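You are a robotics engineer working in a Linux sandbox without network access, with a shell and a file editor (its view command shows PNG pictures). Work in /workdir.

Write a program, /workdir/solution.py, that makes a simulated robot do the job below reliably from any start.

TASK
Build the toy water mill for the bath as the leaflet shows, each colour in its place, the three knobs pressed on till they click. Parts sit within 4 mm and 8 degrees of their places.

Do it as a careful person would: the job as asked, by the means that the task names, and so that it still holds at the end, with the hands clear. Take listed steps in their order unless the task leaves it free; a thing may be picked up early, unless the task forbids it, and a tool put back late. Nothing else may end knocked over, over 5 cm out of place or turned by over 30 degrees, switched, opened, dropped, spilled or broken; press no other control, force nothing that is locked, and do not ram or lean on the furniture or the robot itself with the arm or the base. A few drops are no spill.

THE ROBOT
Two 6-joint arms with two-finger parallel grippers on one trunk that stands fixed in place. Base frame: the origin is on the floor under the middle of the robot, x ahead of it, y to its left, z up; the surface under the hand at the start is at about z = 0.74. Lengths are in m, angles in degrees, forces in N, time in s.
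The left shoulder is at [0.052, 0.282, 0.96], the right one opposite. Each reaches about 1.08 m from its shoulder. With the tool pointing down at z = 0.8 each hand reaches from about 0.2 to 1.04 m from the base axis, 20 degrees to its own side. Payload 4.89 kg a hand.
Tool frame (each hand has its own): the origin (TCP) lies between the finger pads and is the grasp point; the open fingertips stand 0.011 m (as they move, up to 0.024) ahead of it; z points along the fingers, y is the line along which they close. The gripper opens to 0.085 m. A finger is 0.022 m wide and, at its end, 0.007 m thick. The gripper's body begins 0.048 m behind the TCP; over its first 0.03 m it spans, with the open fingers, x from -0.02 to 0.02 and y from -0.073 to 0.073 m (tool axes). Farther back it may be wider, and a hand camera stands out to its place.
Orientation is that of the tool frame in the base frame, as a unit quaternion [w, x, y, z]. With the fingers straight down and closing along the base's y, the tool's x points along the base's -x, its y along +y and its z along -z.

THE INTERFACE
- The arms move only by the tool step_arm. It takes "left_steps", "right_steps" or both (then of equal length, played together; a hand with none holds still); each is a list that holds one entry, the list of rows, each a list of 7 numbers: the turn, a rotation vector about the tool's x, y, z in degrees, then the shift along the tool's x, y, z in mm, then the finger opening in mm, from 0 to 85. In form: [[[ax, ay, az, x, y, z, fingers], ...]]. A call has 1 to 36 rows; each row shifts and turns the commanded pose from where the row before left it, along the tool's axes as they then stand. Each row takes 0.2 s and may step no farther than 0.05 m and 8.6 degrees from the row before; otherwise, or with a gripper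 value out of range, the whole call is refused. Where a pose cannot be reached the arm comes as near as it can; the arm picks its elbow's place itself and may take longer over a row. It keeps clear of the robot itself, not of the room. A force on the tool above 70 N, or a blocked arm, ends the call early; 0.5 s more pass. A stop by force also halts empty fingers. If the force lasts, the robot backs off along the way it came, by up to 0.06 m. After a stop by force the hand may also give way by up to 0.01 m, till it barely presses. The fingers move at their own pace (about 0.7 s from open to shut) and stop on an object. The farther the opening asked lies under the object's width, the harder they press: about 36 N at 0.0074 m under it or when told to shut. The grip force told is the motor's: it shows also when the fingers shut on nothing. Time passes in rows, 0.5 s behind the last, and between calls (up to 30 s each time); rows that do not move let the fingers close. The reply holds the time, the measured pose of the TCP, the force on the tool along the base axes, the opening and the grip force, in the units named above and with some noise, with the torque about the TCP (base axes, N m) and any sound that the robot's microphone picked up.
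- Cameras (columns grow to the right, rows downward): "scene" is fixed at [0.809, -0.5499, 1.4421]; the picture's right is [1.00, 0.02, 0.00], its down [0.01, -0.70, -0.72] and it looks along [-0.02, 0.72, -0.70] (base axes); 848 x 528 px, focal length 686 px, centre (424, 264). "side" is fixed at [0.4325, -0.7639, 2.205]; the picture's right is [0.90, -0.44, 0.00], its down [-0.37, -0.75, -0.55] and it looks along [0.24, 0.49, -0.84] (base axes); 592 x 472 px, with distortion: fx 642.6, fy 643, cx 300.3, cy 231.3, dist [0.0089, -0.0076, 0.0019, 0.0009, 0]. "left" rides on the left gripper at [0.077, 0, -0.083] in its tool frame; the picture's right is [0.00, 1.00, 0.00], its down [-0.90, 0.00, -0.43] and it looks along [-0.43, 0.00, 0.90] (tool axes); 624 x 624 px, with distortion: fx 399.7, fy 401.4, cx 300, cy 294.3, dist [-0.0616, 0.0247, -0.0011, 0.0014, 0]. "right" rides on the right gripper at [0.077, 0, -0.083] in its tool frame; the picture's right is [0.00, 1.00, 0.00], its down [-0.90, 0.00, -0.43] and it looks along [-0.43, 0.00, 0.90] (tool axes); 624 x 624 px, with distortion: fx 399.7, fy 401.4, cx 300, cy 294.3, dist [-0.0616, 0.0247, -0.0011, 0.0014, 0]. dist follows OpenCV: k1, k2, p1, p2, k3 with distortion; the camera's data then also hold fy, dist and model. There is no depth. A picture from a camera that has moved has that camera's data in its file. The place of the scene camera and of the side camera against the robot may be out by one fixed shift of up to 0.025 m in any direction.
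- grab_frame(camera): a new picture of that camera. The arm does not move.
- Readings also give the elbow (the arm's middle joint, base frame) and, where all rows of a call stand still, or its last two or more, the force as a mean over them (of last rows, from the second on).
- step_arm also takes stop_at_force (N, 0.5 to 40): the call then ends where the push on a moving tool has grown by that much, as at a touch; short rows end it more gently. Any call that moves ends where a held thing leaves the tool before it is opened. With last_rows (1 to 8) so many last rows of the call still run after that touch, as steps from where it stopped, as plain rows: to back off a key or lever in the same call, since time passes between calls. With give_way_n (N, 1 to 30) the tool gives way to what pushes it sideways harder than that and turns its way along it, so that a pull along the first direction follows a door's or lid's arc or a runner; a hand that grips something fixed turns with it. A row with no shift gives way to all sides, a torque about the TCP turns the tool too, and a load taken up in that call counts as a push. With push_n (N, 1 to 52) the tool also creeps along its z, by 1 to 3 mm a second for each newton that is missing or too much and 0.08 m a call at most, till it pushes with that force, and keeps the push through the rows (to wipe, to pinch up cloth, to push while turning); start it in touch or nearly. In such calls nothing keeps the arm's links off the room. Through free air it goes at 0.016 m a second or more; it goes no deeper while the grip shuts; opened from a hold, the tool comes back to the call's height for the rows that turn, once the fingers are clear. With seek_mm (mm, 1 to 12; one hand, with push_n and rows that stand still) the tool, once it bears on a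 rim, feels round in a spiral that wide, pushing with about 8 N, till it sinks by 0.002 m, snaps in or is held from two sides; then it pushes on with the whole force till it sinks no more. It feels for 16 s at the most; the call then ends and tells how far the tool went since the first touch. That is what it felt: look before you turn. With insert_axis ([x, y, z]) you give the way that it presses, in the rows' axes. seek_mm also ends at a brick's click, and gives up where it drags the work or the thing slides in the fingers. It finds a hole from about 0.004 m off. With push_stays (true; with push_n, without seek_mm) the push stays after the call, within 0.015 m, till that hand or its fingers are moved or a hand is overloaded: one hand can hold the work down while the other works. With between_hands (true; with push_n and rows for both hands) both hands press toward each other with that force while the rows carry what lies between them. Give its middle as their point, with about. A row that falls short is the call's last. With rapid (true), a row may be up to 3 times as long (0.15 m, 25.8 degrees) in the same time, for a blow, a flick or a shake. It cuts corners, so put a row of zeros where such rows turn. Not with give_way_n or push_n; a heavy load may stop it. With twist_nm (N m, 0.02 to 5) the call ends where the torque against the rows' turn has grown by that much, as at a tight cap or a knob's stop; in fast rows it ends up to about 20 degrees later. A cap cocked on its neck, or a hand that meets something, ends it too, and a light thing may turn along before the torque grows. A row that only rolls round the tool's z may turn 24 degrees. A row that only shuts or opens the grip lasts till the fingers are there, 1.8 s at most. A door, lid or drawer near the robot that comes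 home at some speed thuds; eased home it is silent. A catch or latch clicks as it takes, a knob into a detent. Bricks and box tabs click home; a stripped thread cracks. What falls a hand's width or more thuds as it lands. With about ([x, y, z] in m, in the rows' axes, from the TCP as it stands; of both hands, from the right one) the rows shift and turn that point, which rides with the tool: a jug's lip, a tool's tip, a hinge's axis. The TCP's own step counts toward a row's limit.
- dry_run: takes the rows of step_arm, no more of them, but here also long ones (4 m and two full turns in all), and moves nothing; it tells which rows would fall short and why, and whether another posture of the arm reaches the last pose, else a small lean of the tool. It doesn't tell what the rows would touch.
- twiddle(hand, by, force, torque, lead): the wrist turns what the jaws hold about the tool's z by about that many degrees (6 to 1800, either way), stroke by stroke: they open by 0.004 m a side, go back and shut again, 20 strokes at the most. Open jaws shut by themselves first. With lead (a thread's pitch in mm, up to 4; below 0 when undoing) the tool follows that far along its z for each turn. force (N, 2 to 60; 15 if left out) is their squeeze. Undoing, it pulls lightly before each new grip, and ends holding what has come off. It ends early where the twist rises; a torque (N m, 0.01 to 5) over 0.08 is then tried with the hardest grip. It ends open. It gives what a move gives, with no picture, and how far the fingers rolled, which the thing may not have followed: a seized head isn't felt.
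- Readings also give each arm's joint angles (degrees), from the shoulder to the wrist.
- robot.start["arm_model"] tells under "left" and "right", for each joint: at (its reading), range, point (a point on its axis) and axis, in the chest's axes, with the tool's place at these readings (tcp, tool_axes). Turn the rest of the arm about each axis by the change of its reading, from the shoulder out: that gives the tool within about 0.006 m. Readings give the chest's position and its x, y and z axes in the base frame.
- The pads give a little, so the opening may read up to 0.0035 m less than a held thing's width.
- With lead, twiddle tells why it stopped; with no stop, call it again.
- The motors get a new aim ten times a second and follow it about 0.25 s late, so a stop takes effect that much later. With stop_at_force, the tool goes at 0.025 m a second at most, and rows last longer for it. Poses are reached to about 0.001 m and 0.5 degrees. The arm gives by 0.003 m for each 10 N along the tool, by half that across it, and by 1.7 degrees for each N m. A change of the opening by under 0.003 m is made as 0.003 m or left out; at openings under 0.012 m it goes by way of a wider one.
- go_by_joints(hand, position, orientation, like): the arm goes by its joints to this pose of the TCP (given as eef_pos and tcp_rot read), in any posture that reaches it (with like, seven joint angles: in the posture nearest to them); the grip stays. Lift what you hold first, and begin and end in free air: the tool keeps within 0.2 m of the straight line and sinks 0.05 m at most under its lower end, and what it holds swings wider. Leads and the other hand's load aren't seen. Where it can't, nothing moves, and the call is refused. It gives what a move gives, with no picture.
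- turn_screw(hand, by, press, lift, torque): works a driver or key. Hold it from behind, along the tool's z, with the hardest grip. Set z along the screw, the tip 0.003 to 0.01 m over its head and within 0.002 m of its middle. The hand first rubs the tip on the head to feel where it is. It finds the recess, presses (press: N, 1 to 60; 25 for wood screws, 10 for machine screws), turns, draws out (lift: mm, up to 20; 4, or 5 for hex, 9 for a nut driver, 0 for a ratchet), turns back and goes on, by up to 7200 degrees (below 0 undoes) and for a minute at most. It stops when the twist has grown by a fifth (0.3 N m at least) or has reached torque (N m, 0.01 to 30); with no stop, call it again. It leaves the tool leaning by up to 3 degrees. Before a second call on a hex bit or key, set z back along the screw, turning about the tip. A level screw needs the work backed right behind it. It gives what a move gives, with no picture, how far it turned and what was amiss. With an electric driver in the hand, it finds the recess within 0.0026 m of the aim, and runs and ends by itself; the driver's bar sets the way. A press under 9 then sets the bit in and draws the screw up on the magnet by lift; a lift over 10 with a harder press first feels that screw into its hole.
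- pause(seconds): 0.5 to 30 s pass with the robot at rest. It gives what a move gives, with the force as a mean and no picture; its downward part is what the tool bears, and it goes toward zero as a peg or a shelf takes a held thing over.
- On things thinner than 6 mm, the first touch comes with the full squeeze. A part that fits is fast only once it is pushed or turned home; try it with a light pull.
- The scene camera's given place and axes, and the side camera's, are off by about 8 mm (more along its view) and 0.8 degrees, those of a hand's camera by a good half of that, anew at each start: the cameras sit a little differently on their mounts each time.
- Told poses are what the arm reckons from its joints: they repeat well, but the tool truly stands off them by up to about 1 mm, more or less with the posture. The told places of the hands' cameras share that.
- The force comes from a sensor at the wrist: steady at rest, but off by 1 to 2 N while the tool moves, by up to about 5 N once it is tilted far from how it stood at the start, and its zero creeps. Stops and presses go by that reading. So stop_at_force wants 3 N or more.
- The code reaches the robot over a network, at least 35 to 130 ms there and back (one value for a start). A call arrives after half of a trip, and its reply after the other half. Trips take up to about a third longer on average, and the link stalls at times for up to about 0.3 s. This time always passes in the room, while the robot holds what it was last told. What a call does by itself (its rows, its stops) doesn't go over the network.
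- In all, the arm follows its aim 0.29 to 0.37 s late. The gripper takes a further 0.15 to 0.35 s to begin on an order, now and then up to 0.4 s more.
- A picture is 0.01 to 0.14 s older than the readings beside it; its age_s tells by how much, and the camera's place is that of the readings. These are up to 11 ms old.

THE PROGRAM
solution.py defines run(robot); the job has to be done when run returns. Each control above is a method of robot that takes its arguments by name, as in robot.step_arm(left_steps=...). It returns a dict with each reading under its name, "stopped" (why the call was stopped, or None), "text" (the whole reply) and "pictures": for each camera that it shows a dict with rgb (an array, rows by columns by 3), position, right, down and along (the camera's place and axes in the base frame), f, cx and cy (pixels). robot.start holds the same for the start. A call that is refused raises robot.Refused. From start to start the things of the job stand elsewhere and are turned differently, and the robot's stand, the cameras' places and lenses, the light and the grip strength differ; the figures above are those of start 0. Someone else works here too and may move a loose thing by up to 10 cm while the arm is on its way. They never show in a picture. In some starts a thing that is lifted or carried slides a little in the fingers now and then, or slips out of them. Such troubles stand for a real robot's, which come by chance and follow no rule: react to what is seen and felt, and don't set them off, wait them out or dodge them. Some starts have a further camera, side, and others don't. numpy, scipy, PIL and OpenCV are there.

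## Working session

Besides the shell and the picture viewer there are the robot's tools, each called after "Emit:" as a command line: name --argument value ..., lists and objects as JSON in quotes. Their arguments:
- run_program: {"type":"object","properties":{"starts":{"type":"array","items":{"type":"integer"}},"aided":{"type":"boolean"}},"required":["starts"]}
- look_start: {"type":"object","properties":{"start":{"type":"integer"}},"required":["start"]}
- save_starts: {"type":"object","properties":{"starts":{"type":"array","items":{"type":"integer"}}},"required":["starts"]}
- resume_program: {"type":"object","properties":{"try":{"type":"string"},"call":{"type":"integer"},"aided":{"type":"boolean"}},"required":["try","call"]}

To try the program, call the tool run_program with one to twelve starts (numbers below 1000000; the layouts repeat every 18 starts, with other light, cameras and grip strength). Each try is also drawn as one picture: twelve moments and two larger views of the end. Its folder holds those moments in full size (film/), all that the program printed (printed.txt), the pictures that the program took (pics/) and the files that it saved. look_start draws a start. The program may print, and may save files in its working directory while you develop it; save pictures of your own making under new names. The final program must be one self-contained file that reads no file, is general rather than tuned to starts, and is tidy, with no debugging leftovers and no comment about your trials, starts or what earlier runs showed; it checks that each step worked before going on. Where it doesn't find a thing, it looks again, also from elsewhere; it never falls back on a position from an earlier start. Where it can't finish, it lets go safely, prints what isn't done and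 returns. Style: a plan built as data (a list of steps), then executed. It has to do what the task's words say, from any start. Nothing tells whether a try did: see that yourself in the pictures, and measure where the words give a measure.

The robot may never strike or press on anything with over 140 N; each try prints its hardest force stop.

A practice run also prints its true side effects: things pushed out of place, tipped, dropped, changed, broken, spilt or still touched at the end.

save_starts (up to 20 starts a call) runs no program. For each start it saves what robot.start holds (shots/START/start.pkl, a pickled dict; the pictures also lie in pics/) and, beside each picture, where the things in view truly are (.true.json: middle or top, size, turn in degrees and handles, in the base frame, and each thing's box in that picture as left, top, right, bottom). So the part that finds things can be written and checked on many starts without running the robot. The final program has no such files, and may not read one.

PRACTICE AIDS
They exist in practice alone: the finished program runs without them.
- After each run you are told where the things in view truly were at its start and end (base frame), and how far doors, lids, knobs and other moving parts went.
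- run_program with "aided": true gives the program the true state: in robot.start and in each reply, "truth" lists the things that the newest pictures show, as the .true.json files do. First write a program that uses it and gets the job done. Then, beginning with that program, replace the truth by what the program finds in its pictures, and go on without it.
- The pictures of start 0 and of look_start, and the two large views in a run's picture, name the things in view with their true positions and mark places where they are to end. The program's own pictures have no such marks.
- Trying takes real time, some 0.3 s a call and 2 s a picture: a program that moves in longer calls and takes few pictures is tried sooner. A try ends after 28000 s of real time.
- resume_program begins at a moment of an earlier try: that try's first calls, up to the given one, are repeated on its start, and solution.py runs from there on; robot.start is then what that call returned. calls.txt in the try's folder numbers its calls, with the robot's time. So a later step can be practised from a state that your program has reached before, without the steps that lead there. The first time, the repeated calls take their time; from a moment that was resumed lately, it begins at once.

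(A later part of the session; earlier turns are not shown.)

Emit:
run_program --starts '[1]' --aided true

```text
start 1: the program ran to its end; ended at 482 s after 201 calls; force stops 0; side effects: none; picture: runs/007_start1/film.png
truly, at the start (base frame, m): water mill base middle [0.884, 0.16, 0.768], turned -89.0 degrees; orange mill pillar middle [0.873, 0.326, 0.789], turned -97.0 degrees; green mill pillar middle [0.935, -0.021, 0.786], turned -117.0 degrees; orange mill pillar middle [0.99, 0.356, 0.789], turned -73.0 degrees; green mill pillar middle [0.83, -0.038, 0.786], turned -103.0 degrees; purple mill pillar middle [0.888, 0.442, 0.794], turned -60.0 degrees; red paddle wheel middle [0.786, 0.461, 0.766], turned -85.0 degrees; yellow paddle wheel middle [0.653, 0.339, 0.766], turned -100.0 degrees; pink paddle wheel middle [0.917, -0.095, 0.766], turned -108.0 degrees; long mill bridge middle [0.665, 0.158, 0.765], turned -83.0 degrees; short mill bridge middle [0.681, -0.072, 0.744], turned -105.0 degrees; mill spinner middle [0.767, -0.03, 0.747], turned -91.0 degrees; small mill funnel middle [0.824, -0.15, 0.758], turned -73.0 degrees; large mill funnel middle [0.787, 0.352, 0.762], turned -70.0 degrees; mill sieve middle [0.652, 0.439, 0.753], turned -56.0 degrees; toy buoy middle [0.787, 0.053, 0.763], turned -96.0 degrees
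truly, at the end (base frame, m): water mill base middle [0.881, 0.161, 0.768], turned -89.0 degrees; orange mill pillar middle [0.881, 0.162, 0.803], turned 146.0 degrees; green mill pillar middle [0.935, -0.021, 0.786], turned -117.0 degrees; orange mill pillar middle [0.88, 0.261, 0.803], turned -148.0 degrees; green mill pillar middle [0.83, -0.038, 0.786], turned -103.0 degrees; purple mill pillar middle [0.882, 0.062, 0.808], turned -129.0 degrees; red paddle wheel middle [0.879, 0.211, 0.788], turned -89.0 degrees; yellow paddle wheel middle [0.882, 0.112, 0.788], turned -89.0 degrees; pink paddle wheel middle [0.917, -0.095, 0.766], turned -108.0 degrees; long mill bridge middle [0.881, 0.162, 0.853], turned -89.0 degrees; short mill bridge middle [0.681, -0.072, 0.744], turned -105.0 degrees; mill spinner middle [0.767, -0.03, 0.747], turned -91.0 degrees; small mill funnel middle [0.824, -0.15, 0.758], turned -73.0 degrees; large mill funnel middle [0.787, 0.352, 0.762], turned -70.0 degrees; mill sieve middle [0.652, 0.439, 0.753], turned -56.0 degrees; toy buoy middle [0.838, 0.073, 0.778], turned -50.0 degrees
middle orange pillar: the orange pillar slipped out of the fingers
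middle orange pillar: the middle orange pillar doesn't go into its place
pink wheel: the pink wheel can't be grasped where it lies
pink wheel: the pink wheel can't be grasped where it lies
pink wheel: the pink wheel can't be grasped where it lies
pink wheel: the pink wheel can't be grasped where it lies
pink wheel: the pink wheel can't be grasped where it lies
pink wheel: the pink wheel can't be grasped where it lies
Not done: pink wheel, spinner, small funnel, red knob, left green pillar, middle green pillar, short bridge, left white knob, middle white knob, large funnel, sieve
real 547
```

```bash
cd /workdir; wc -l src/*.py; ls runs; wc runs/007_start1/out.txt
```

```text
  186 src/10_geometry.py
  198 src/15_parts.py
   72 src/20_hand.py
  225 src/30_vision.py
  134 src/40_search.py
  132 src/50_arm.py
  180 src/60_planning.py
  359 src/70_job.py
 1486 total
002_start0
003_start0
004_start0
005_start0
006_start1
006_start2
006_start3
006_start4
006_start5
006_start6
007_start1
  494  6959 38159 runs/007_start1/out.txt
```

```bash
cd /workdir; cat src/0* src/10_geometry.py src/15_parts.py src/20_hand.py 2>/dev/null
```

```text
import itertools
from dataclasses import dataclass, field
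from functools import cached_property, lru_cache

import cv2
import numpy as np
from scipy import ndimage
from scipy.spatial import ConvexHull, Delaunay, cKDTree
from scipy.spatial.transform import Rotation

# ---------------------------------------------------------------------------------------------
# Geometry. Lengths are in mm, angles in degrees, poses are 4 x 4 matrices.
# ---------------------------------------------------------------------------------------------

X, Y, Z = np.eye(3)


def shift(x=0.0, y=0.0, z=0.0):
    pose = np.eye(4)
    pose[:3, 3] = x, y, z
    return pose


def turn(axis, degrees=1.0):
    pose = np.eye(4)
    pose[:3, :3] = cv2.Rodrigues(np.radians(np.asarray(axis, float) * degrees))[0]
    return pose


def inverse(pose):
    back = np.eye(4)
    back[:3, :3] = pose[:3, :3].T
    back[:3, 3] = -pose[:3, :3].T @ pose[:3, 3]
    return back


def apply(pose, points):
    return np.asarray(points) @ pose[:3, :3].T + pose[:3, 3]


def apply_each(poses, points):
    return np.float32(points) @ np.float32(poses[:, :3, :3]).transpose(0, 2, 1) + np.float32(poses[:, None, :3, 3])


def moved(pose, step, pivot=None):
    """The pose after a step (shift, rotation vector) in its parent's axes, turning about a pivot."""
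    pivot = pose[:3, 3] if pivot is None else pivot
    return shift(*(pivot + step[:3])) @ turn(step[3:]) @ shift(*-pivot) @ pose


def step_between(start, end):
    spin = Rotation.from_matrix(end[:3, :3] @ start[:3, :3].T).as_rotvec(degrees=True)
    return np.r_[end[:3, 3] - start[:3, 3], spin]


def norm(vectors):
    return np.linalg.norm(vectors, axis=-1)


def unit(vectors):
    return vectors / np.maximum(norm(vectors), 1e-12)[..., None]


def angle(a, b):
    return np.degrees(np.arccos(np.clip(unit(a) @ unit(b), -1, 1)))


def swing(start, end):
    """The least turn that takes one direction to another."""
    axis = np.cross(start, end)
    return turn(unit(axis) if norm(axis) > 1e-9 else X, angle(start, end))


def heading(vector):
    return np.degrees(np.arctan2(vector[1], vector[0]))


def wrapped(degrees, period=360):
    return (degrees + period / 2) % period - period / 2


def circle(radius, sides, centre=(0, 0), first=0.0, sweep=360.0):
    angles = np.radians(first + np.linspace(0, sweep, sides, endpoint=sweep < 360))
    return np.c_[np.cos(angles), np.sin(angles)] * radius + centre


def skin(rings):
    """Triangles that join closed, counter-clockwise rings of points, from the bottom outward and up."""
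    low, high = np.array(rings[:-1]), np.array(rings[1:])
    low_next, high_next = np.roll(low, -1, 1), np.roll(high, -1, 1)
    halves = np.stack([low, low_next, high_next], 2), np.stack([low, high_next, high], 2)
    return np.concatenate(halves).reshape(-1, 3, 3)


def level(ring, z):
    return np.c_[ring, np.full(len(ring), z)]


def lathe(profile, sides=20):
    """A turned body from its (radius, z) profile."""
    return skin([level(circle(radius, sides), z) for radius, z in profile])


def prism(outline, low, high, holes=()):
    """An upright prism on a counter-clockwise outline."""
    loops = [np.array(outline, float)] + [hole[::-1] for hole in holes]
    points = np.vstack(loops)

    def inside(point):
        return sum(cv2.pointPolygonTest(np.float32(loop), tuple(point), False) > 0 for loop in loops) == 1

    caps = [points[corners] for corners in Delaunay(points).simplices if inside(points[corners].mean(0))]
    walls = [skin([level(loop, low), level(loop, high)]) for loop in loops]
    return np.vstack([[level(cap, high) for cap in caps], [level(cap[::-1], low) for cap in caps], *walls])


def box(low, high):
    (x0, y0, z0), (x1, y1, z1) = low, high
    return prism([(x0, y0), (x1, y0), (x1, y1), (x0, y1)], z0, z1)


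class Mesh:
    """Closed pieces of triangles. Plain pieces don't have the thing's colour."""

    def __init__(self, pieces, plain=()):
        faces = np.vstack([*pieces, *plain])
        coloured = np.arange(len(faces)) < sum(map(len, pieces))
        normals = np.cross(faces[:, 1] - faces[:, 0], faces[:, 2] - faces[:, 0])
        real = norm(normals) > 1e-6
        self.faces, self.coloured = faces[real], coloured[real]
        self.normals, self.areas = unit(normals[real]), norm(normals[real]) / 2
        corners = faces.reshape(-1, 3)
        self.low, self.high = corners.min(0), corners.max(0)
        self.middle = (self.low + self.high) / 2
        self.radius = norm(corners - self.middle).max()

    @cached_property
    def edges(self):
        """Points along the coloured pieces' ridges: (point, direction, the two faces' normals)."""
        waiting, rows = {}, []
        for index in np.flatnonzero(self.coloured):
            corners = [tuple(corner) for corner in np.round(self.faces[index], 4)]
            for a, b in zip(corners, corners[1:] + corners[:1]):
                other = waiting.pop((b, a), None)
                if other is None:
                    waiting[a, b] = index
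                    continue
                along, normals = np.subtract(b, a), self.normals[[index, other]]
                if np.cross(*normals) @ unit(along) > 0.02:
                    count = int(np.ceil(norm(along) / 2))
                    rows += [(a + along * (k + 0.5) / count, unit(along), *normals) for k in range(count)]
        return np.array(rows).transpose(1, 0, 2)

    @lru_cache(maxsize=None)
    def surface(self, spacing):
        """Evenly spread points on the surface, and whether each lies on a coloured piece."""
        random = np.random.default_rng(0)
        count = int(12 * self.areas.sum() / spacing ** 2)
        chosen = random.choice(len(self.faces), count, p=self.areas / self.areas.sum())
        points = np.einsum("nk,nkj->nj", random.dirichlet([0.6] * 3, count), self.faces[chosen])
        _, first = np.unique(np.round((points - self.middle) / spacing), axis=0, return_index=True)
        return points[first], self.coloured[chosen[first]]

    @cached_property
    def hull(self):
        return ConvexHull(np.unique(np.round(self.faces.reshape(-1, 3), 4), axis=0))

    @cached_property
    def mass_centre(self):
        volumes = np.linalg.det(self.faces)
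        return volumes @ self.faces.sum(1) / (4 * volumes.sum())

    def cast(self, pose, eye, rays):
        """How far each unit ray from the eye runs to the mesh (inf for a miss), and the face it meets."""
        eye, rays = apply(inverse(pose), eye), rays @ pose[:3, :3]
        depth, face = np.full(len(rays), np.inf), np.zeros(len(rays), int)
        near = np.flatnonzero(norm(np.cross(rays, self.middle - eye)) < self.radius)
        front = np.flatnonzero(np.einsum("nj,nj->n", eye - self.faces[:, 0], self.normals) > 1e-3)
        if len(near) and len(front):
            a, b, c = np.linalg.inv(self.faces[front] - eye).transpose(2, 1, 0).astype(np.float32)
            a, b, c = (rays[near].astype(np.float32) @ corner for corner in (a, b, c))
            nearness = np.where(np.minimum(np.minimum(a, b), c) >= 0, a + b + c, 0)
            face[near] = front[nearness.argmax(1)]
            with np.errstate(divide="ignore"):
                depth[near] = 1 / nearness.max(1)
        return depth, face


# ---------------------------------------------------------------------------------------------
# The kit, and the plan of its leaflet.
# ---------------------------------------------------------------------------------------------

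TABLE = 740.0
PLATE_TOP, BRIDGE_THICKNESS, PILLAR_BODY, SPIGOT, SPINNER_HEIGHT = 14.0, 8.0, 74.0, 8.0, 14.0
FORK_HEIGHT, AXLE_HEIGHT = 42.0, 35.0
BUOY_PEG = (88.0, -44.0, PLATE_TOP)


@dataclass(frozen=True)
class Grip:
    """Where the pads take a part: their middle, the line along which they close, and the width."""
    middle: tuple
    across: tuple
    width: float


@dataclass(frozen=True, eq=False)
class Shape:
    """A part's body, the turns that leave it as it is, and its grips."""
    mesh: Mesh
    twins: np.ndarray
    grips: tuple = ()
    turned: bool = False

    @cached_property
    def rests(self):
        """The ways in which it can lie on a level top at z = 0, the upright one first."""
        hull, centre, sides = self.mesh.hull, self.mesh.mass_centre, []
        for plane in sorted(np.unique(np.round(hull.equations, 5), axis=0), key=lambda plane: plane[2]):
            rest = shift(z=-plane[3]) @ swing(plane[:3], -Z)
            corners = apply(rest, hull.points[hull.vertices])
            foot = cv2.convexHull(np.float32(corners[corners[:, 2] < 0.05, :2]))
            *over, height = apply(rest, centre)
            steady = cv2.pointPolygonTest(foot, over, True) > 0.08 * height
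            downs = self.twins[:, :3, :3] @ plane[:3]
            if steady and all((downs @ other).max() < 0.985 for other, _ in sides):
                sides.append((plane[:3], rest))
        return [shift(*-apply(rest, self.mesh.middle)[:2]) @ rest for _, rest in sides]


def turns(axis, count):
    return np.array([turn(axis, 360 * k / count) for k in range(count)])


def round_shape(pieces, grips, plain=()):
    grips = tuple(Grip((0, 0, height), (0, 1, 0), width) for height, width in grips)
    return Shape(Mesh(pieces, plain), turns(Z, 24), grips, turned=True)


def peg(x, y, z):
    return apply(shift(x, y, z), lathe([(0, 0), (5.9, 0), (5.9, 15.5), (4.5, 17), (0, 17)], 14))


def fork(x, z):
    side = [(18, 0), (10.5, FORK_HEIGHT), (6.5, FORK_HEIGHT), (3.5, FORK_HEIGHT - 4), (3.5, AXLE_HEIGHT - 3)]
    cheek = side + [(-across, up) for across, up in side[::-1]]
    return [apply(shift(x, 0, z) @ turn(X, 90), prism(cheek, low, low + 6)) for low in (18, -24)]


def base():
    def rim(inset, z):
        corners = zip([(99, 29.2), (-99, 29.2), (-99, -29.2), (99, -29.2)], range(0, 360, 90))
        return level(np.vstack([circle(35.7 - inset, 7, centre, first, 90) for centre, first in corners]), z)

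    rims = [rim(0, 6.8), rim(0, PLATE_TOP - 2), rim(2, PLATE_TOP)]
    plate = skin([rims[0] * Z, *rims, rims[-1] * Z])
    pegs = [peg(x, 0, PLATE_TOP) for x in (-100, 0, 100)] + [peg(*BUOY_PEG)]
    foot = box((-100, -30, 0), (100, 30, 6.8))
    return Shape(Mesh([plate, *pegs, *fork(-50, PLATE_TOP), *fork(50, PLATE_TOP)], [foot]), turns(Z, 1))


def bridge(half_length, holes, forks, middle):
    edge = [(-half_length, -25), (half_length, -25), (half_length, 25), (-half_length, 25)]
    plate = prism(edge, 0, BRIDGE_THICKNESS, [circle(radius, 18, (x, 0)) for x, radius in holes])
    cheeks = [cheek for x in forks for cheek in fork(x, BRIDGE_THICKNESS)]
    grips = tuple(Grip((middle, 0, BRIDGE_THICKNESS / 2), (0, side, 0), 50) for side in ((1, -1) if forks else (1,)))
    return Shape(Mesh([plate, *cheeks]), turns(Z, 1) if forks else with_flips(turns(Z, 2), 4), grips)


def with_flips(twins, height):
    return np.vstack([twins, twins @ shift(z=height) @ turn(X, 180) @ shift(z=-height)])


def wheel():
    paddles = [apply(spoke, box((3, -14.8, -1), (28.8, 14.8, 1))) for spoke in turns(Y, 6)]
    disc = lathe([(0, 15), (19.8, 15), (19.8, 16.5), (0, 16.5)], 24)
    axle = apply(turn(X, 90), lathe([(0, -29), (3, -29), (3, 29), (0, 29)], 10))
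    mesh = Mesh(paddles + [apply(turn(X, side), disc) for side in (90, -90)], [axle])
    return Shape(mesh, with_flips(turns(Y, 6), 0), (Grip((0, 0, 0), (1, 0, 0), 57.6),))


def spinner():
    hub = lathe([(6.5, 0), (11.2, 0), (11.2, SPINNER_HEIGHT), (6.5, SPINNER_HEIGHT), (6.5, 0)])
    blades = [apply(spoke, box((10, -1, 1.3), (25.8, 1, 12.7))) for spoke in turns(Z, 4)]
    return Shape(Mesh([hub, *blades]), with_flips(turns(Z, 4), 7), (Grip((0, 0, 7), (0, 1, 0), 51.6),))


def pillar(height):
    profile = [(0, 0), (10.8, 0), (10.8, PILLAR_BODY), (5.9, PILLAR_BODY), (5.9, height - 1.5), (4.4, height)]
    return round_shape([lathe(profile + [(0, height)])], [(60, 21.6)])


def funnel(neck, radius, band, height):
    outside = [(0, 0), (11, 0), (11, SPIGOT), (neck, SPIGOT), (radius, band), (radius, height)]
    inside = [(radius - 2, height), (radius - 2, height - 6), (3, SPIGOT + 3), (0, SPIGOT + 3)]
    return round_shape([lathe(outside + inside, 32)], [((band + height) / 2, 2 * radius)])


def buoy():
    body = lathe([(0, 0), (13.9, 0), (13.9, 19.2), (9.9, 26), (0, 26)])
    lamp = lathe([(0, 36), (6.5, 36), (6.45, 42.7), (2, 47), (0, 47)])
    return round_shape([body, lamp], [(11, 27.8)], [lathe([(0, 26.01), (9.9, 26.01), (6.5, 35.99), (0, 35.99)])])


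def knob():
    return round_shape([lathe([(0, 0), (10.8, 0), (10.8, 15), (8, 19.5), (3, 21.3), (0, 21.3)])], [(8, 21.6)])


def sieve():
    profile = [(0, 0), (25, 0), (25, 3), (7, 3), (7, 24.5), (5.5, 26), (0, 26)]
    return round_shape([lathe(profile, 32)], [(16, 14), (1.5, 50)])


WHEEL, KNOB = wheel(), knob()
# Each kind's colour and shape, in the order in which they are looked for: the large ones first.
KINDS = {
    "base": ("blue", base()),
    "long bridge": ("yellow", bridge(120, [(-100, 6.8), (-50, 7), (0, 6.8), (50, 12.5), (100, 6.8)], [-50], -8)),
    "short bridge": ("red", bridge(70, [(-50, 6.8), (0, 12.5), (50, 6.8)], [], 0)),
    "purple pillar": ("purple", pillar(108)),
    "orange pillar": ("orange", pillar(98)),
    "green pillar": ("green", pillar(93)),
    "red wheel": ("red", WHEEL),
    "yellow wheel": ("yellow", WHEEL),
    "pink wheel": ("pink", WHEEL),
    "large funnel": ("blue", funnel(16.1, 28, 32, 44)),
    "small funnel": ("green", funnel(15.6, 20, 25, 36)),
    "buoy": ("red", buoy()),
    "spinner": ("teal", spinner()),
    "sieve": ("white", sieve()),
    "red knob": ("red", KNOB),
    "white knob": ("white", KNOB),
}


@dataclass(frozen=True)
class Step:
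    """One part to add: its place in the base's frame, and the parts that take it."""
    name: str
    kind: str
    place: tuple
    on: tuple
    clicks: bool = False


LOWER_DECK = PLATE_TOP + PILLAR_BODY + BRIDGE_THICKNESS
UPPER_DECK = LOWER_DECK + PILLAR_BODY + BRIDGE_THICKNESS
PLAN = [
    Step("red wheel", "red wheel", (-50, 0, PLATE_TOP + AXLE_HEIGHT), ("base",)),
    Step("yellow wheel", "yellow wheel", (50, 0, PLATE_TOP + AXLE_HEIGHT), ("base",)),
    Step("buoy", "buoy", BUOY_PEG, ("base",)),
    Step("left orange pillar", "orange pillar", (-100, 0, PLATE_TOP), ("base",)),
    Step("middle orange pillar", "orange pillar", (0, 0, PLATE_TOP), ("base",)),
    Step("purple pillar", "purple pillar", (100, 0, PLATE_TOP), ("base",)),
    Step("long bridge", "long bridge", (0, 0, LOWER_DECK - BRIDGE_THICKNESS),
         ("left orange pillar", "middle orange pillar", "purple pillar")),
    Step("pink wheel", "pink wheel", (-50, 0, LOWER_DECK + AXLE_HEIGHT), ("long bridge",)),
    Step("spinner", "spinner", (100, 0, LOWER_DECK), ("purple pillar",)),
    Step("small funnel", "small funnel", (50, 0, LOWER_DECK - SPIGOT), ("long bridge",)),
    Step("red knob", "red knob", (100, 0, LOWER_DECK + SPINNER_HEIGHT), ("purple pillar",), clicks=True),
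    Step("left green pillar", "green pillar", (-100, 0, LOWER_DECK), ("left orange pillar",)),
    Step("middle green pillar", "green pillar", (0, 0, LOWER_DECK), ("middle orange pillar",)),
    Step("short bridge", "short bridge", (-50, 0, UPPER_DECK - BRIDGE_THICKNESS),
         ("left green pillar", "middle green pillar")),
    Step("left white knob", "white knob", (-100, 0, UPPER_DECK), ("left green pillar",), clicks=True),
    Step("middle white knob", "white knob", (0, 0, UPPER_DECK), ("middle green pillar",), clicks=True),
    Step("large funnel", "large funnel", (-50, 0, UPPER_DECK - SPIGOT), ("short bridge",)),
    Step("sieve", "sieve", (-50, 0, UPPER_DECK + 30), ("large funnel",)),
]


@dataclass(eq=False)
class Part:
    """One piece of the kit, and its pose as far as that is known."""
    kind: str
    pose: np.ndarray = None

    def __post_init__(self):
        self.colour, self.shape = KINDS[self.kind]
        self.mesh = self.shape.mesh

    @property
    def middle(self):
        return apply(self.pose, self.mesh.middle)


# ---------------------------------------------------------------------------------------------
# The hand, in its tool frame.
# ---------------------------------------------------------------------------------------------

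DOWN = turn(Y, 180)
NOMINAL_MOUNT = shift(76.9, 0, -83) @ turn(Y, -25.51) @ turn(Z, 90)
PAD_LENGTH, PAD_HALF_WIDTH, PAD_THICKNESS = 37.5, 11.0, 7.5
PALM, BODY = ((-11, -18, -70), (11, 18, -47)), ((-24, -40, -100), (24, 40, -58))
REAR = [((-62, -45, -175), (42, 45, -78)), ((20, -22, -120), (100, 22, -64)), ((-55, -55, -300), (55, 55, -175))]
# Edges that the hand's camera sees against the table: two ends, and the direction that leads outward.
# A finger's edges are measured from the middle of its pad's tip.
FINGER_EDGES = [((-11, 0, -35), (-11, 0, -7), -Y), ((-7, 0.13, 0), (5, 0.13, 0), -Y),
                ((9.12, 1, -1.2), (9.12, 5, -1.2), X), ((7, 13.3, -12), (7, 13.3, -30), Y)]
PALM_EDGES = [((8.93, 9, -48), (8.93, 14.5, -48), X), ((8.05, 6.5, -48), (5.35, 1.5, -48), X - Y / 2)]


def tip_reach(opening):
    """How far the fingertips stand ahead of the TCP: they swing on links as they close."""
    return np.sqrt(57.5 ** 2 - (opening / 2 - 5.7) ** 2) - 33.0


def finger_boxes(opening):
    """One finger (the one at +y) as boxes: pad, its holder, and the links."""
    inner, tip = opening / 2, tip_reach(opening)
    return [((-PAD_HALF_WIDTH, inner, tip - PAD_LENGTH), (PAD_HALF_WIDTH, inner + PAD_THICKNESS, tip)),
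            ((-8, inner + 7, tip - 40), (8, inner + 14, tip - 8)),
            ((-20, inner + 1, tip - 58), (20, inner + 15, tip - 37)),
            ((-14, inner + 7, tip - 58), (14, inner + 32, tip - 40)),
            ((-20, 6 + inner * 0.3, -85), (20, 54 + inner * 0.45, tip - 56))]


def mirrored(low, high):
    return (low[0], -high[1], low[2]), (high[0], -low[1], high[2])


@lru_cache(maxsize=None)
def hand_meshes(opening):
    """What of the hand can hide things from its camera."""
    pad, *links = finger_boxes(opening)
    finger = [pad] + [(np.subtract(low, 1), np.add(high, 1)) for low, high in links]
    return [Mesh([box(*corners) for corners in finger]), Mesh([box(*mirrored(*corners)) for corners in finger]),
            Mesh([box(*PALM), box(*BODY)])]


@lru_cache(maxsize=None)
def hand_points(opening):
    """Points on the hand that can meet something from above, densest at the fingertips."""
    pad, holder, *links = finger_boxes(opening)
    fingers = [(pad, 4), (holder, 7)] + [(link, 10) for link in links]
    boxes = fingers + [(mirrored(*corners), spacing) for corners, spacing in fingers]
    boxes += [(PALM, 7), (BODY, 12)] + [(corners, 18) for corners in REAR]
    points = []
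    for (low, high), spacing in boxes:
        axes = [np.linspace(a, b, int(np.ceil((b - a) / spacing)) + 1) for a, b in zip(low, high)]
        grid = np.stack(np.meshgrid(*axes), -1).reshape(-1, 3)
        points.append(grid[np.isclose(grid[:, 2], high[2]) | np.isclose(grid[:, 0], low[0])
                           | np.isclose(grid[:, 0], high[0])])
    return np.vstack(points)


def hand_edges(opening):
    """Points on the edges of the hand that its camera sees, and the directions that lead outward."""
    tip = np.array([0, opening / 2, tip_reach(opening)])
    lines = [(np.linspace(a, b, 12) + tip, out) for a, b, out in FINGER_EDGES]
    lines += [(np.linspace(a, b, 12), out) for a, b, out in PALM_EDGES if opening > 35]
    points, out = np.vstack([line for line, _ in lines]), np.repeat([out for _, out in lines], 12, axis=0)
    along = np.repeat([line[-1] - line[0] for line, _ in lines], 12, axis=0)
    across = unit(np.cross(along, points - NOMINAL_MOUNT[:3, 3]))
    across *= np.sign(np.sum(across * out, 1))[:, None]
    return np.vstack([points, points * [1, -1, 1]]), np.vstack([across, across * [1, -1, 1]])
```

```bash
cd /workdir; cat src/30_vision.py src/40_search.py
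```

```text
# ---------------------------------------------------------------------------------------------
# Pictures: colours, outlines and the fit of a pose to them.
# ---------------------------------------------------------------------------------------------

TABLE_TINT = np.array([0.75, 0.70, 0.61], np.float32)
# Per colour: the hue's middle and half width, and the saturation at which it begins to count.
HUES = {"red": (2, 12, 0.36), "orange": (25, 10, 0.58), "yellow": (52, 11, 0.42), "green": (108, 40, 0.26),
        "teal": (178, 18, 0.26), "blue": (216, 20, 0.26), "purple": (274, 28, 0.22), "pink": (333, 17, 0.22)}


def ramp(values, low, high):
    return np.clip((values - low) / (high - low), 0, 1)


def sample(image, pixels):
    pixels = np.float32(pixels)
    return cv2.remap(image, pixels[..., 0], pixels[..., 1], cv2.INTER_LINEAR, borderMode=cv2.BORDER_REPLICATE)


class View:
    """A hand camera's picture, with the tool's pose and the finger opening at that time."""

    def __init__(self, picture, tool, arm, opening):
        self.rgb, self.tool, self.arm, self.opening = picture["rgb"], tool, arm, opening
        self.focus = np.array([picture["f"], picture.get("fy", picture["f"])])
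        self.centre = np.array([picture["cx"], picture["cy"]])
        self.distortion = np.array(picture.get("dist", np.zeros(5)))
        self.lens = np.array([[self.focus[0], 0, self.centre[0]], [0, self.focus[1], self.centre[1]], [0, 0, 1]])
        self.carried, self.maps = None, {}

    @property
    def camera(self):
        return self.tool @ self.arm.mount

    def rays(self):
        """The directions of a coarse grid of pixels, row by row."""
        rows, columns = np.mgrid[1.5:self.rgb.shape[0]:4, 1.5:self.rgb.shape[1]:4]
        flat = cv2.undistortPoints(np.c_[columns.ravel(), rows.ravel()][:, None], self.lens, self.distortion)
        return unit(np.c_[flat[:, 0], np.ones(len(flat))]) @ self.camera[:3, :3].T

    def cover(self, bodies):
        """The pixels that the (mesh, pose) pairs fill, with a small margin."""
        rays, (height, width) = self.rays(), self.rgb.shape[:2]
        met = np.zeros(len(rays), np.uint8)
        for mesh, pose in bodies:
            met |= np.isfinite(mesh.cast(pose, self.camera[:3, 3], rays)[0])
        coarse = met.reshape(-1, (width + 2) // 4)
        return cv2.dilate(cv2.resize(coarse, (width, height), interpolation=cv2.INTER_NEAREST), np.ones((7, 7))) > 0

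    @property
    def hand(self):
        return [(mesh, self.tool) for mesh in hand_meshes(round(self.opening))]

    def around(self, part, parts):
        """The other parts in this picture, with the one that the hand carried."""
        return [other for other in [*parts, self.carried] if other not in (part, None)]

    def project(self, points):
        """Pixels of points; those far outside the lens's field land far outside the picture."""
        local = apply(inverse(self.camera), points)
        flat = local[..., :2] / np.maximum(local[..., 2:], 1e-3)
        flat = np.clip(flat, -1.5, 1.5)
        x, y = flat[..., 0], flat[..., 1]
        k1, k2, p1, p2, k3 = self.distortion
        r2 = x * x + y * y
        scale = 1 + r2 * (k1 + r2 * (k2 + r2 * k3))
        bent = np.stack([x * scale + 2 * p1 * x * y + p2 * (r2 + 2 * x * x),
                         y * scale + 2 * p2 * x * y + p1 * (r2 + 2 * y * y)], -1)
        return bent * self.focus + self.centre

    def shows(self, pixels, margin=0):
        return np.all((pixels > margin) & (pixels < np.array(self.rgb.shape[1::-1]) - 1 - margin), -1)

    @cached_property
    def image(self):
        return cv2.GaussianBlur(np.float32(self.rgb) * self.arm.gain / 255, (0, 0), 0.6)

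    @cached_property
    def hsv(self):
        return cv2.split(cv2.cvtColor(cv2.GaussianBlur(self.image, (0, 0), 0.6), cv2.COLOR_RGB2HSV))

    def colour(self, name):
        """How surely each pixel has the colour, from 0 to 1."""
        if name not in self.maps:
            hue, saturation, value = self.hsv
            if name == "white":
                share = ramp(saturation, 0.16, 0.09) * ramp(value, 0.2, 0.35)
            elif name == "dark":
                share = ramp(value, 0.52, 0.42)
            else:
                middle, width, least = HUES[name]
                share = ramp(np.abs(wrapped(hue - middle)), width + 3, width - 3)
                share = share * ramp(saturation, least - 0.06, least + 0.06) * ramp(saturation * value, 0.03, 0.07)
            self.maps[name] = np.float32(share)
        return self.maps[name]

    def find_edges(self, pixels, normals, colour, reach):
        """How far along each outward normal the colour's edge lies, in pixels, and how clear it is."""
        steps = np.arange(-reach - 4.5, reach + 4.6, 0.5)
        lines = pixels[:, None] + steps[:, None] * normals[:, None]
        sideways = normals[:, None, ::-1] * [1, -1]
        shades = sum(sample(self.image, lines + k * sideways) for k in (-1, 0, 1)) / 3
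        share = ndimage.uniform_filter1d(sample(self.colour(colour), lines), 5, axis=1)
        change = np.roll(shades, -1, 1) - np.roll(shades, 1, 1)
        slope = norm(change - 0.4 * change.mean(-1, keepdims=True))
        leaving = np.roll(share, 6, 1) - np.roll(share, -6, 1)
        peak = (slope >= np.roll(slope, 1, 1)) & (slope > np.roll(slope, -1, 1)) & (np.abs(steps) <= reach)
        clearness = peak * ramp(slope, 0.004, 0.05) * ramp(leaving, 0.15, 0.7)
        rank = clearness * slope ** 0.5 * (1 - 0.5 * (steps / reach) ** 2)
        rows, best = np.arange(len(pixels)), np.clip(rank.argmax(1), 1, len(steps) - 2)
        before, here, after = (slope[rows, best + k] for k in (-1, 0, 1))
        fine = (after - before) / np.maximum(2 * (2 * here - before - after), 1e-9)
        return steps[best] + 0.5 * np.clip(fine, -1, 1), clearness[rows, best]


def outline(part, pose, view, others):
    """Points of the part's visible outline in its own frame, and the directions that lead out of it."""
    mesh, eye = part.mesh, view.camera[:3, 3]
    points, along, first, second = mesh.edges
    to_eye = apply(inverse(pose), eye) - points
    facing_first, facing_second = (np.sum(normal * to_eye, 1) > 0 for normal in (first, second))
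    keep = np.flatnonzero((facing_first != facing_second) & (norm(np.cross(along, unit(to_eye))) > 0.3))
    pixels = view.project(apply(pose, points[keep]))
    keep = keep[view.shows(pixels, 8)]
    out = unit(np.cross(along[keep], to_eye[keep]))
    out *= np.sign(np.sum(out * (first[keep] + second[keep]), 1))[:, None]
    out *= norm(to_eye[keep])[:, None] / view.focus[0]
    probes = apply(pose, points[keep] + np.multiply.outer([-2.2, 0.4, 3.0], out))
    rays, depth = unit(probes - eye).reshape(-1, 3), norm(to_eye[keep])
    own, face = (result.reshape(3, -1) for result in mesh.cast(pose, eye, rays))
    front = np.where(facing_first[keep, None], first[keep], second[keep])
    clean = np.isfinite(own[0]) & np.isinf(own[1:]).all(0) & mesh.coloured[face[0]]
    clean &= np.sum(mesh.normals[face[0]] * front, 1) > 0.35
    hands = [(shape, place, None) for shape, place in view.hand]
    for shape, place, colour in hands + [(other.mesh, other.pose, other.colour) for other in view.around(part, others)]:
        rest = np.tile(clean, 3)
        met = shape.cast(place, eye, rays[rest])[0].reshape(3, -1).min(0, initial=np.inf)
        clean[clean] = np.isinf(met) if colour == part.colour else met > depth[clean]
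    keep, out = keep[clean], out[clean]
    _, spread = np.unique(np.round(view.project(apply(pose, points[keep])) / 3), axis=0, return_index=True)
    return points[keep[spread]], out[spread]


def measure_edges(view, colour, points, out, reach):
    """For points on edges: pixels moved outward per mm of shift, the gap to the picture's edge, its clearness."""
    if not len(points):
        return np.zeros((0, 3)), np.zeros(0), np.zeros(0)
    pixels = view.project(points)
    rate = np.stack([view.project(points + 0.05 * axis) - pixels for axis in (X, Y, Z)], -1) / 0.05
    normals = unit(np.einsum("nij,nj->ni", rate, out))
    return np.einsum("ni,nij->nj", normals, rate), *view.find_edges(pixels, normals, colour, reach)


def robust_step(rows, so_far, freedom, reach):
    """Solves rows of (six slopes, gap, weight), discounting strays and allowing for blur that swells outlines.

    Gives the step, the gaps that are left, and the step's uncertainty.
    """
    slopes, gaps, trust = np.c_[rows[:, :6], np.ones(len(rows))], rows[:, 6], rows[:, 7]
    trust = trust / max(2, trust.sum() / 30)
    prior, change = np.diag(np.r_[freedom, 0.5] ** -2.0), np.zeros(7)
    for scale in np.geomspace(reach, max(0.6, reach / 6), 8):
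        weights = 4 * trust / (1 + ((gaps - slopes @ change) / scale) ** 2) ** 2
        information = slopes.T * weights @ slopes + prior
        change = np.linalg.solve(information, slopes.T * weights @ gaps - prior @ np.r_[so_far, 0])
    return change[:6], gaps - slopes @ change, np.sqrt(np.diag(np.linalg.inv(information)))[:6]


@dataclass
class Fit:
    """A fitted pose, how many outline points should show, how many do, and the pose's uncertainty."""
    pose: np.ndarray
    expected: int
    count: int
    spread: np.ndarray

    @property
    def support(self):
        return self.count / max(self.expected, 1)


def fit_part(part, pose, views, others, freedom, reaches=(10, 5, 2.5), axes=np.eye(3)):
    """Moves a pose till the part's outline lies on the pictures' edges.

    freedom holds the expected errors of the given pose: three shifts and three turns about the part's middle.
    """
    start, pivot, step = pose, apply(pose, part.mesh.middle), np.zeros(6)
    for reach in reaches:
        rows = []
        for view in views:
            points, out = outline(part, pose, view, others)
            points, out = apply(pose, points), out @ pose[:3, :3].T
            pull, gaps, clearness = measure_edges(view, part.colour, points, out, reach)
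            twist = np.radians(np.cross(points - apply(pose, part.mesh.middle), pull))
            rows.append(np.c_[pull @ axes, twist @ axes, gaps, clearness])
        rows = np.vstack(rows)
        change, residues, spread = robust_step(rows, step, freedom, reach)
        step = step + change
        pose = moved(start, np.r_[axes @ step[:3], axes @ step[3:]], pivot)
    count = int(np.sum((rows[:, 7] > 0.2) & (np.abs(residues) < 1.5)))
    return Fit(pose, len(rows), count, spread)


def coverage(part, pose, views, others):
    """The share of the part's unhidden surface that has its colour in the pictures; 0 if none is in view."""
    points, coloured = part.mesh.surface(max(3, round(part.mesh.radius / 9)))
    points, shares = apply(pose, points[coloured]), []
    for view in views:
        eye, pixels = view.camera[:3, 3], view.project(points)
        inside = view.shows(pixels, 2)
        rays, depth = unit(points[inside] - eye), norm(points[inside] - eye)
        bodies = view.hand + [(other.mesh, other.pose) for other in view.around(part, others)]
        free = part.mesh.cast(pose, eye, rays)[0] > depth - 0.5
        for mesh, place in bodies:
            free[free] = mesh.cast(place, eye, rays[free])[0] > depth[free] + 0.5
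        if free.any():
            shares.append(sample(view.colour(part.colour), pixels[inside][free][None])[0])
    return np.concatenate(shares).mean() if shares else 0.0


def confirmed(part, fit, views, others):
    """Whether the pictures bear a fit out, by its outline and by its colour."""
    return fit.support > 0.4 and fit.count >= 15 and coverage(part, fit.pose, views, others) > 0.55


# ---------------------------------------------------------------------------------------------
# Calibrating a hand's camera, and finding a part on the table.
# ---------------------------------------------------------------------------------------------

AREA_CORNER, AREA_CELLS, CELL = np.array([560.0, -380.0]), (200, 350), 3.0
ON_TABLE = (8, 8, 0.4, 0.1, 0.1, 8)


def balance_colours(arm, views):
    """Sets the camera's gains so that the table has its usual tint."""
    spots = np.mgrid[640:960:4, -250:550:4, TABLE:TABLE + 1].reshape(3, -1).T
    shades = []
    for view in views:
        pixels = view.project(spots)
        columns, rows = np.int32(pixels[view.shows(pixels)]).T
        shades.append(view.rgb[rows, columns][~view.cover(view.hand)[rows, columns]] / 255)
    shades = np.vstack(shades)
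    usual = np.median(shades, 0)
    alike = norm(unit(shades) - unit(usual)) < 0.06
    arm.gain = np.float32(TABLE_TINT / np.median(shades[alike], 0))


def calibrate_mount(arm, views):
    """Finds how the camera sits on the hand from the hand's own edges; gives the share of them that fit."""
    for reach in (45, 30, 16, 8, 4, 2.5):
        rows = []
        for view in views:
            points, out = hand_edges(view.opening)
            axes = view.tool[:3, :3]
            points = apply(view.tool, points)
            pull, gaps, clearness = measure_edges(view, "dark", points, out @ axes.T, reach)
            twist = np.radians(np.cross(points - view.camera[:3, 3], pull)) @ axes
            rows.append(np.c_[-pull @ axes, -twist, gaps, clearness][view.shows(view.project(points), 4)])
        rows, so_far = np.vstack(rows), step_between(NOMINAL_MOUNT, arm.mount)
        change, residues, _ = robust_step(rows, so_far, (5, 5, 8, 1, 1, 1), reach)
        arm.mount = moved(arm.mount, change)
    return np.mean((rows[:, 7] > 0.2) & (np.abs(residues) < 1))


def occupancy(part, views, others, heights):
    """For each height above each cell of the table, how surely the pictures show the part's colour there."""
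    total = np.zeros((len(heights), *AREA_CELLS, 2), np.float32)
    for view in views:
        same = [(other.mesh, other.pose) for other in view.around(part, others) if other.colour == part.colour]
        rest = [(other.mesh, other.pose) for other in view.around(part, others) if other.colour != part.colour]
        share = np.where(view.cover(same), 0.5, np.maximum(view.colour(part.colour), 0.45 * view.cover(rest)))
        seen = ~view.cover(view.hand)
        image = cv2.undistort(np.float32(np.dstack([share * seen, seen])), view.lens, view.distortion)
        lens = view.lens @ inverse(view.camera)[:3]
        for layer, z in zip(total, heights):
            grid = lens @ [[0, CELL, AREA_CORNER[0]], [CELL, 0, AREA_CORNER[1]], [0, 0, TABLE + z], [0, 0, 1]]
            layer += cv2.warpPerspective(image, grid, AREA_CELLS[::-1], flags=cv2.INTER_LINEAR | cv2.WARP_INVERSE_MAP)
    return (total[..., 0] + 0.01) / (total[..., 1] + 0.025)


@lru_cache(maxsize=None)
def probes(mesh):
    """Points on a body's coloured surface, and points of a shell around it."""
    points, coloured = mesh.surface(max(3, round(mesh.radius / 9)))
    random = np.random.default_rng(0)
    cloud = random.uniform(mesh.low - 8, mesh.high + 8, (6000, 3))
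    outside = (cloud @ mesh.hull.equations[:, :3].T + mesh.hull.equations[:, 3]).max(1)
    return random.permutation(points[coloured])[:220], cloud[(outside > 3.5) & (outside < 7)][:220]


def guesses(part, views, others, rests, floor=0.0):
    """The poses at which the part best explains the colours in the pictures, the best first."""
    inside, shell = probes(part.mesh)
    top = max(apply(rest, shell)[:, 2].max() for rest in rests)
    volume = occupancy(part, views, others, floor + np.arange(0, top + CELL, CELL))
    margin = int(part.mesh.radius / CELL) + 5
    cells = np.argwhere(cv2.dilate(volume.max(0), np.ones((7, 7))) > 0.7)
    volume = np.pad(volume, [(0, 0), (margin, margin), (margin, margin)], constant_values=0.3)
    strides = np.array(volume.strides) // volume.itemsize

    def mean(at, points):
        offsets = np.int64(np.round(points[points[:, 2] > -1][:, [2, 0, 1]] / CELL)) @ strides
        return volume.ravel()[((at + margin) @ strides[1:])[:, None] + offsets].mean(1)

    found = []
    for rest in rests:
        still = part.shape.turned and abs(rest[2, 2]) > 0.99
        for spin in turns(Z, 1 if still else int(np.clip(1.3 * part.mesh.radius, 24, 120))):
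            pose = spin @ rest
            likely = cells[mean(cells, apply(pose, inside[:10])) > 0.55]
            scores = mean(likely, apply(pose, inside)) - mean(likely, apply(pose, shell))
            for k in np.argsort(-scores)[:150 if still else 12]:
                found.append((scores[k], shift(*(AREA_CORNER + CELL * likely[k]), TABLE + floor) @ pose))
    best = []
    for score, pose in sorted(found, key=lambda entry: -entry[0]):
        if len(best) == 5 or score < 0.12:
            break
        if all(mismatch(part.shape, pose, other) > 4 + 0.2 * part.mesh.radius for _, other in best):
            best.append((score, pose))
    return best


def find(part, views, others, rests, floor=0.0):
    """Looks for the part anywhere on the table; gives its fit, or None."""
    def refined(pose):
        return fit_part(part, pose, views, others, ON_TABLE, (12, 6, 2.5))

    def merit(fit):
        return fit.support * np.sqrt(fit.count) * coverage(part, fit.pose, views, others)

    fits = [refined(pose) for _, pose in guesses(part, views, others, rests, floor)]
    if not fits:
        return None
    best = max(fits, key=merit)
    best = max(best, refined(turned_round(part, best.pose)), key=merit)
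    return best if confirmed(part, best, views, others) else None


def turned_round(part, pose):
    return moved(pose, np.r_[0, 0, 0, 180 * Z], apply(pose, part.mesh.middle))


def buoy_peg_relief(pose, views):
    """How much the pictures change across the base's buoy peg, were the base at this pose."""
    points, changes = apply(pose, Mesh([peg(*BUOY_PEG)]).surface(1.5)[0]), []
    for view in views:
        pixels = view.project(points)
        if view.shows(pixels, 3).all() and sample(view.colour("blue"), pixels[None]).mean() > 0.9:
            slopes = np.hypot(*np.gradient(np.log(view.hsv[2] + 0.05)))
            changes.append(sample(slopes, pixels[None]).mean())
    return np.median(changes) if changes else 0.0


def mismatch(shape, pose, other):
    """How far two poses of a shape lie apart, at its worst corner and but for its symmetry."""
    corners = np.array(list(itertools.product(*zip(shape.mesh.low, shape.mesh.high))))
    return norm(apply_each(pose @ shape.twins, corners) - apply(other, corners)).max(1).min()
```

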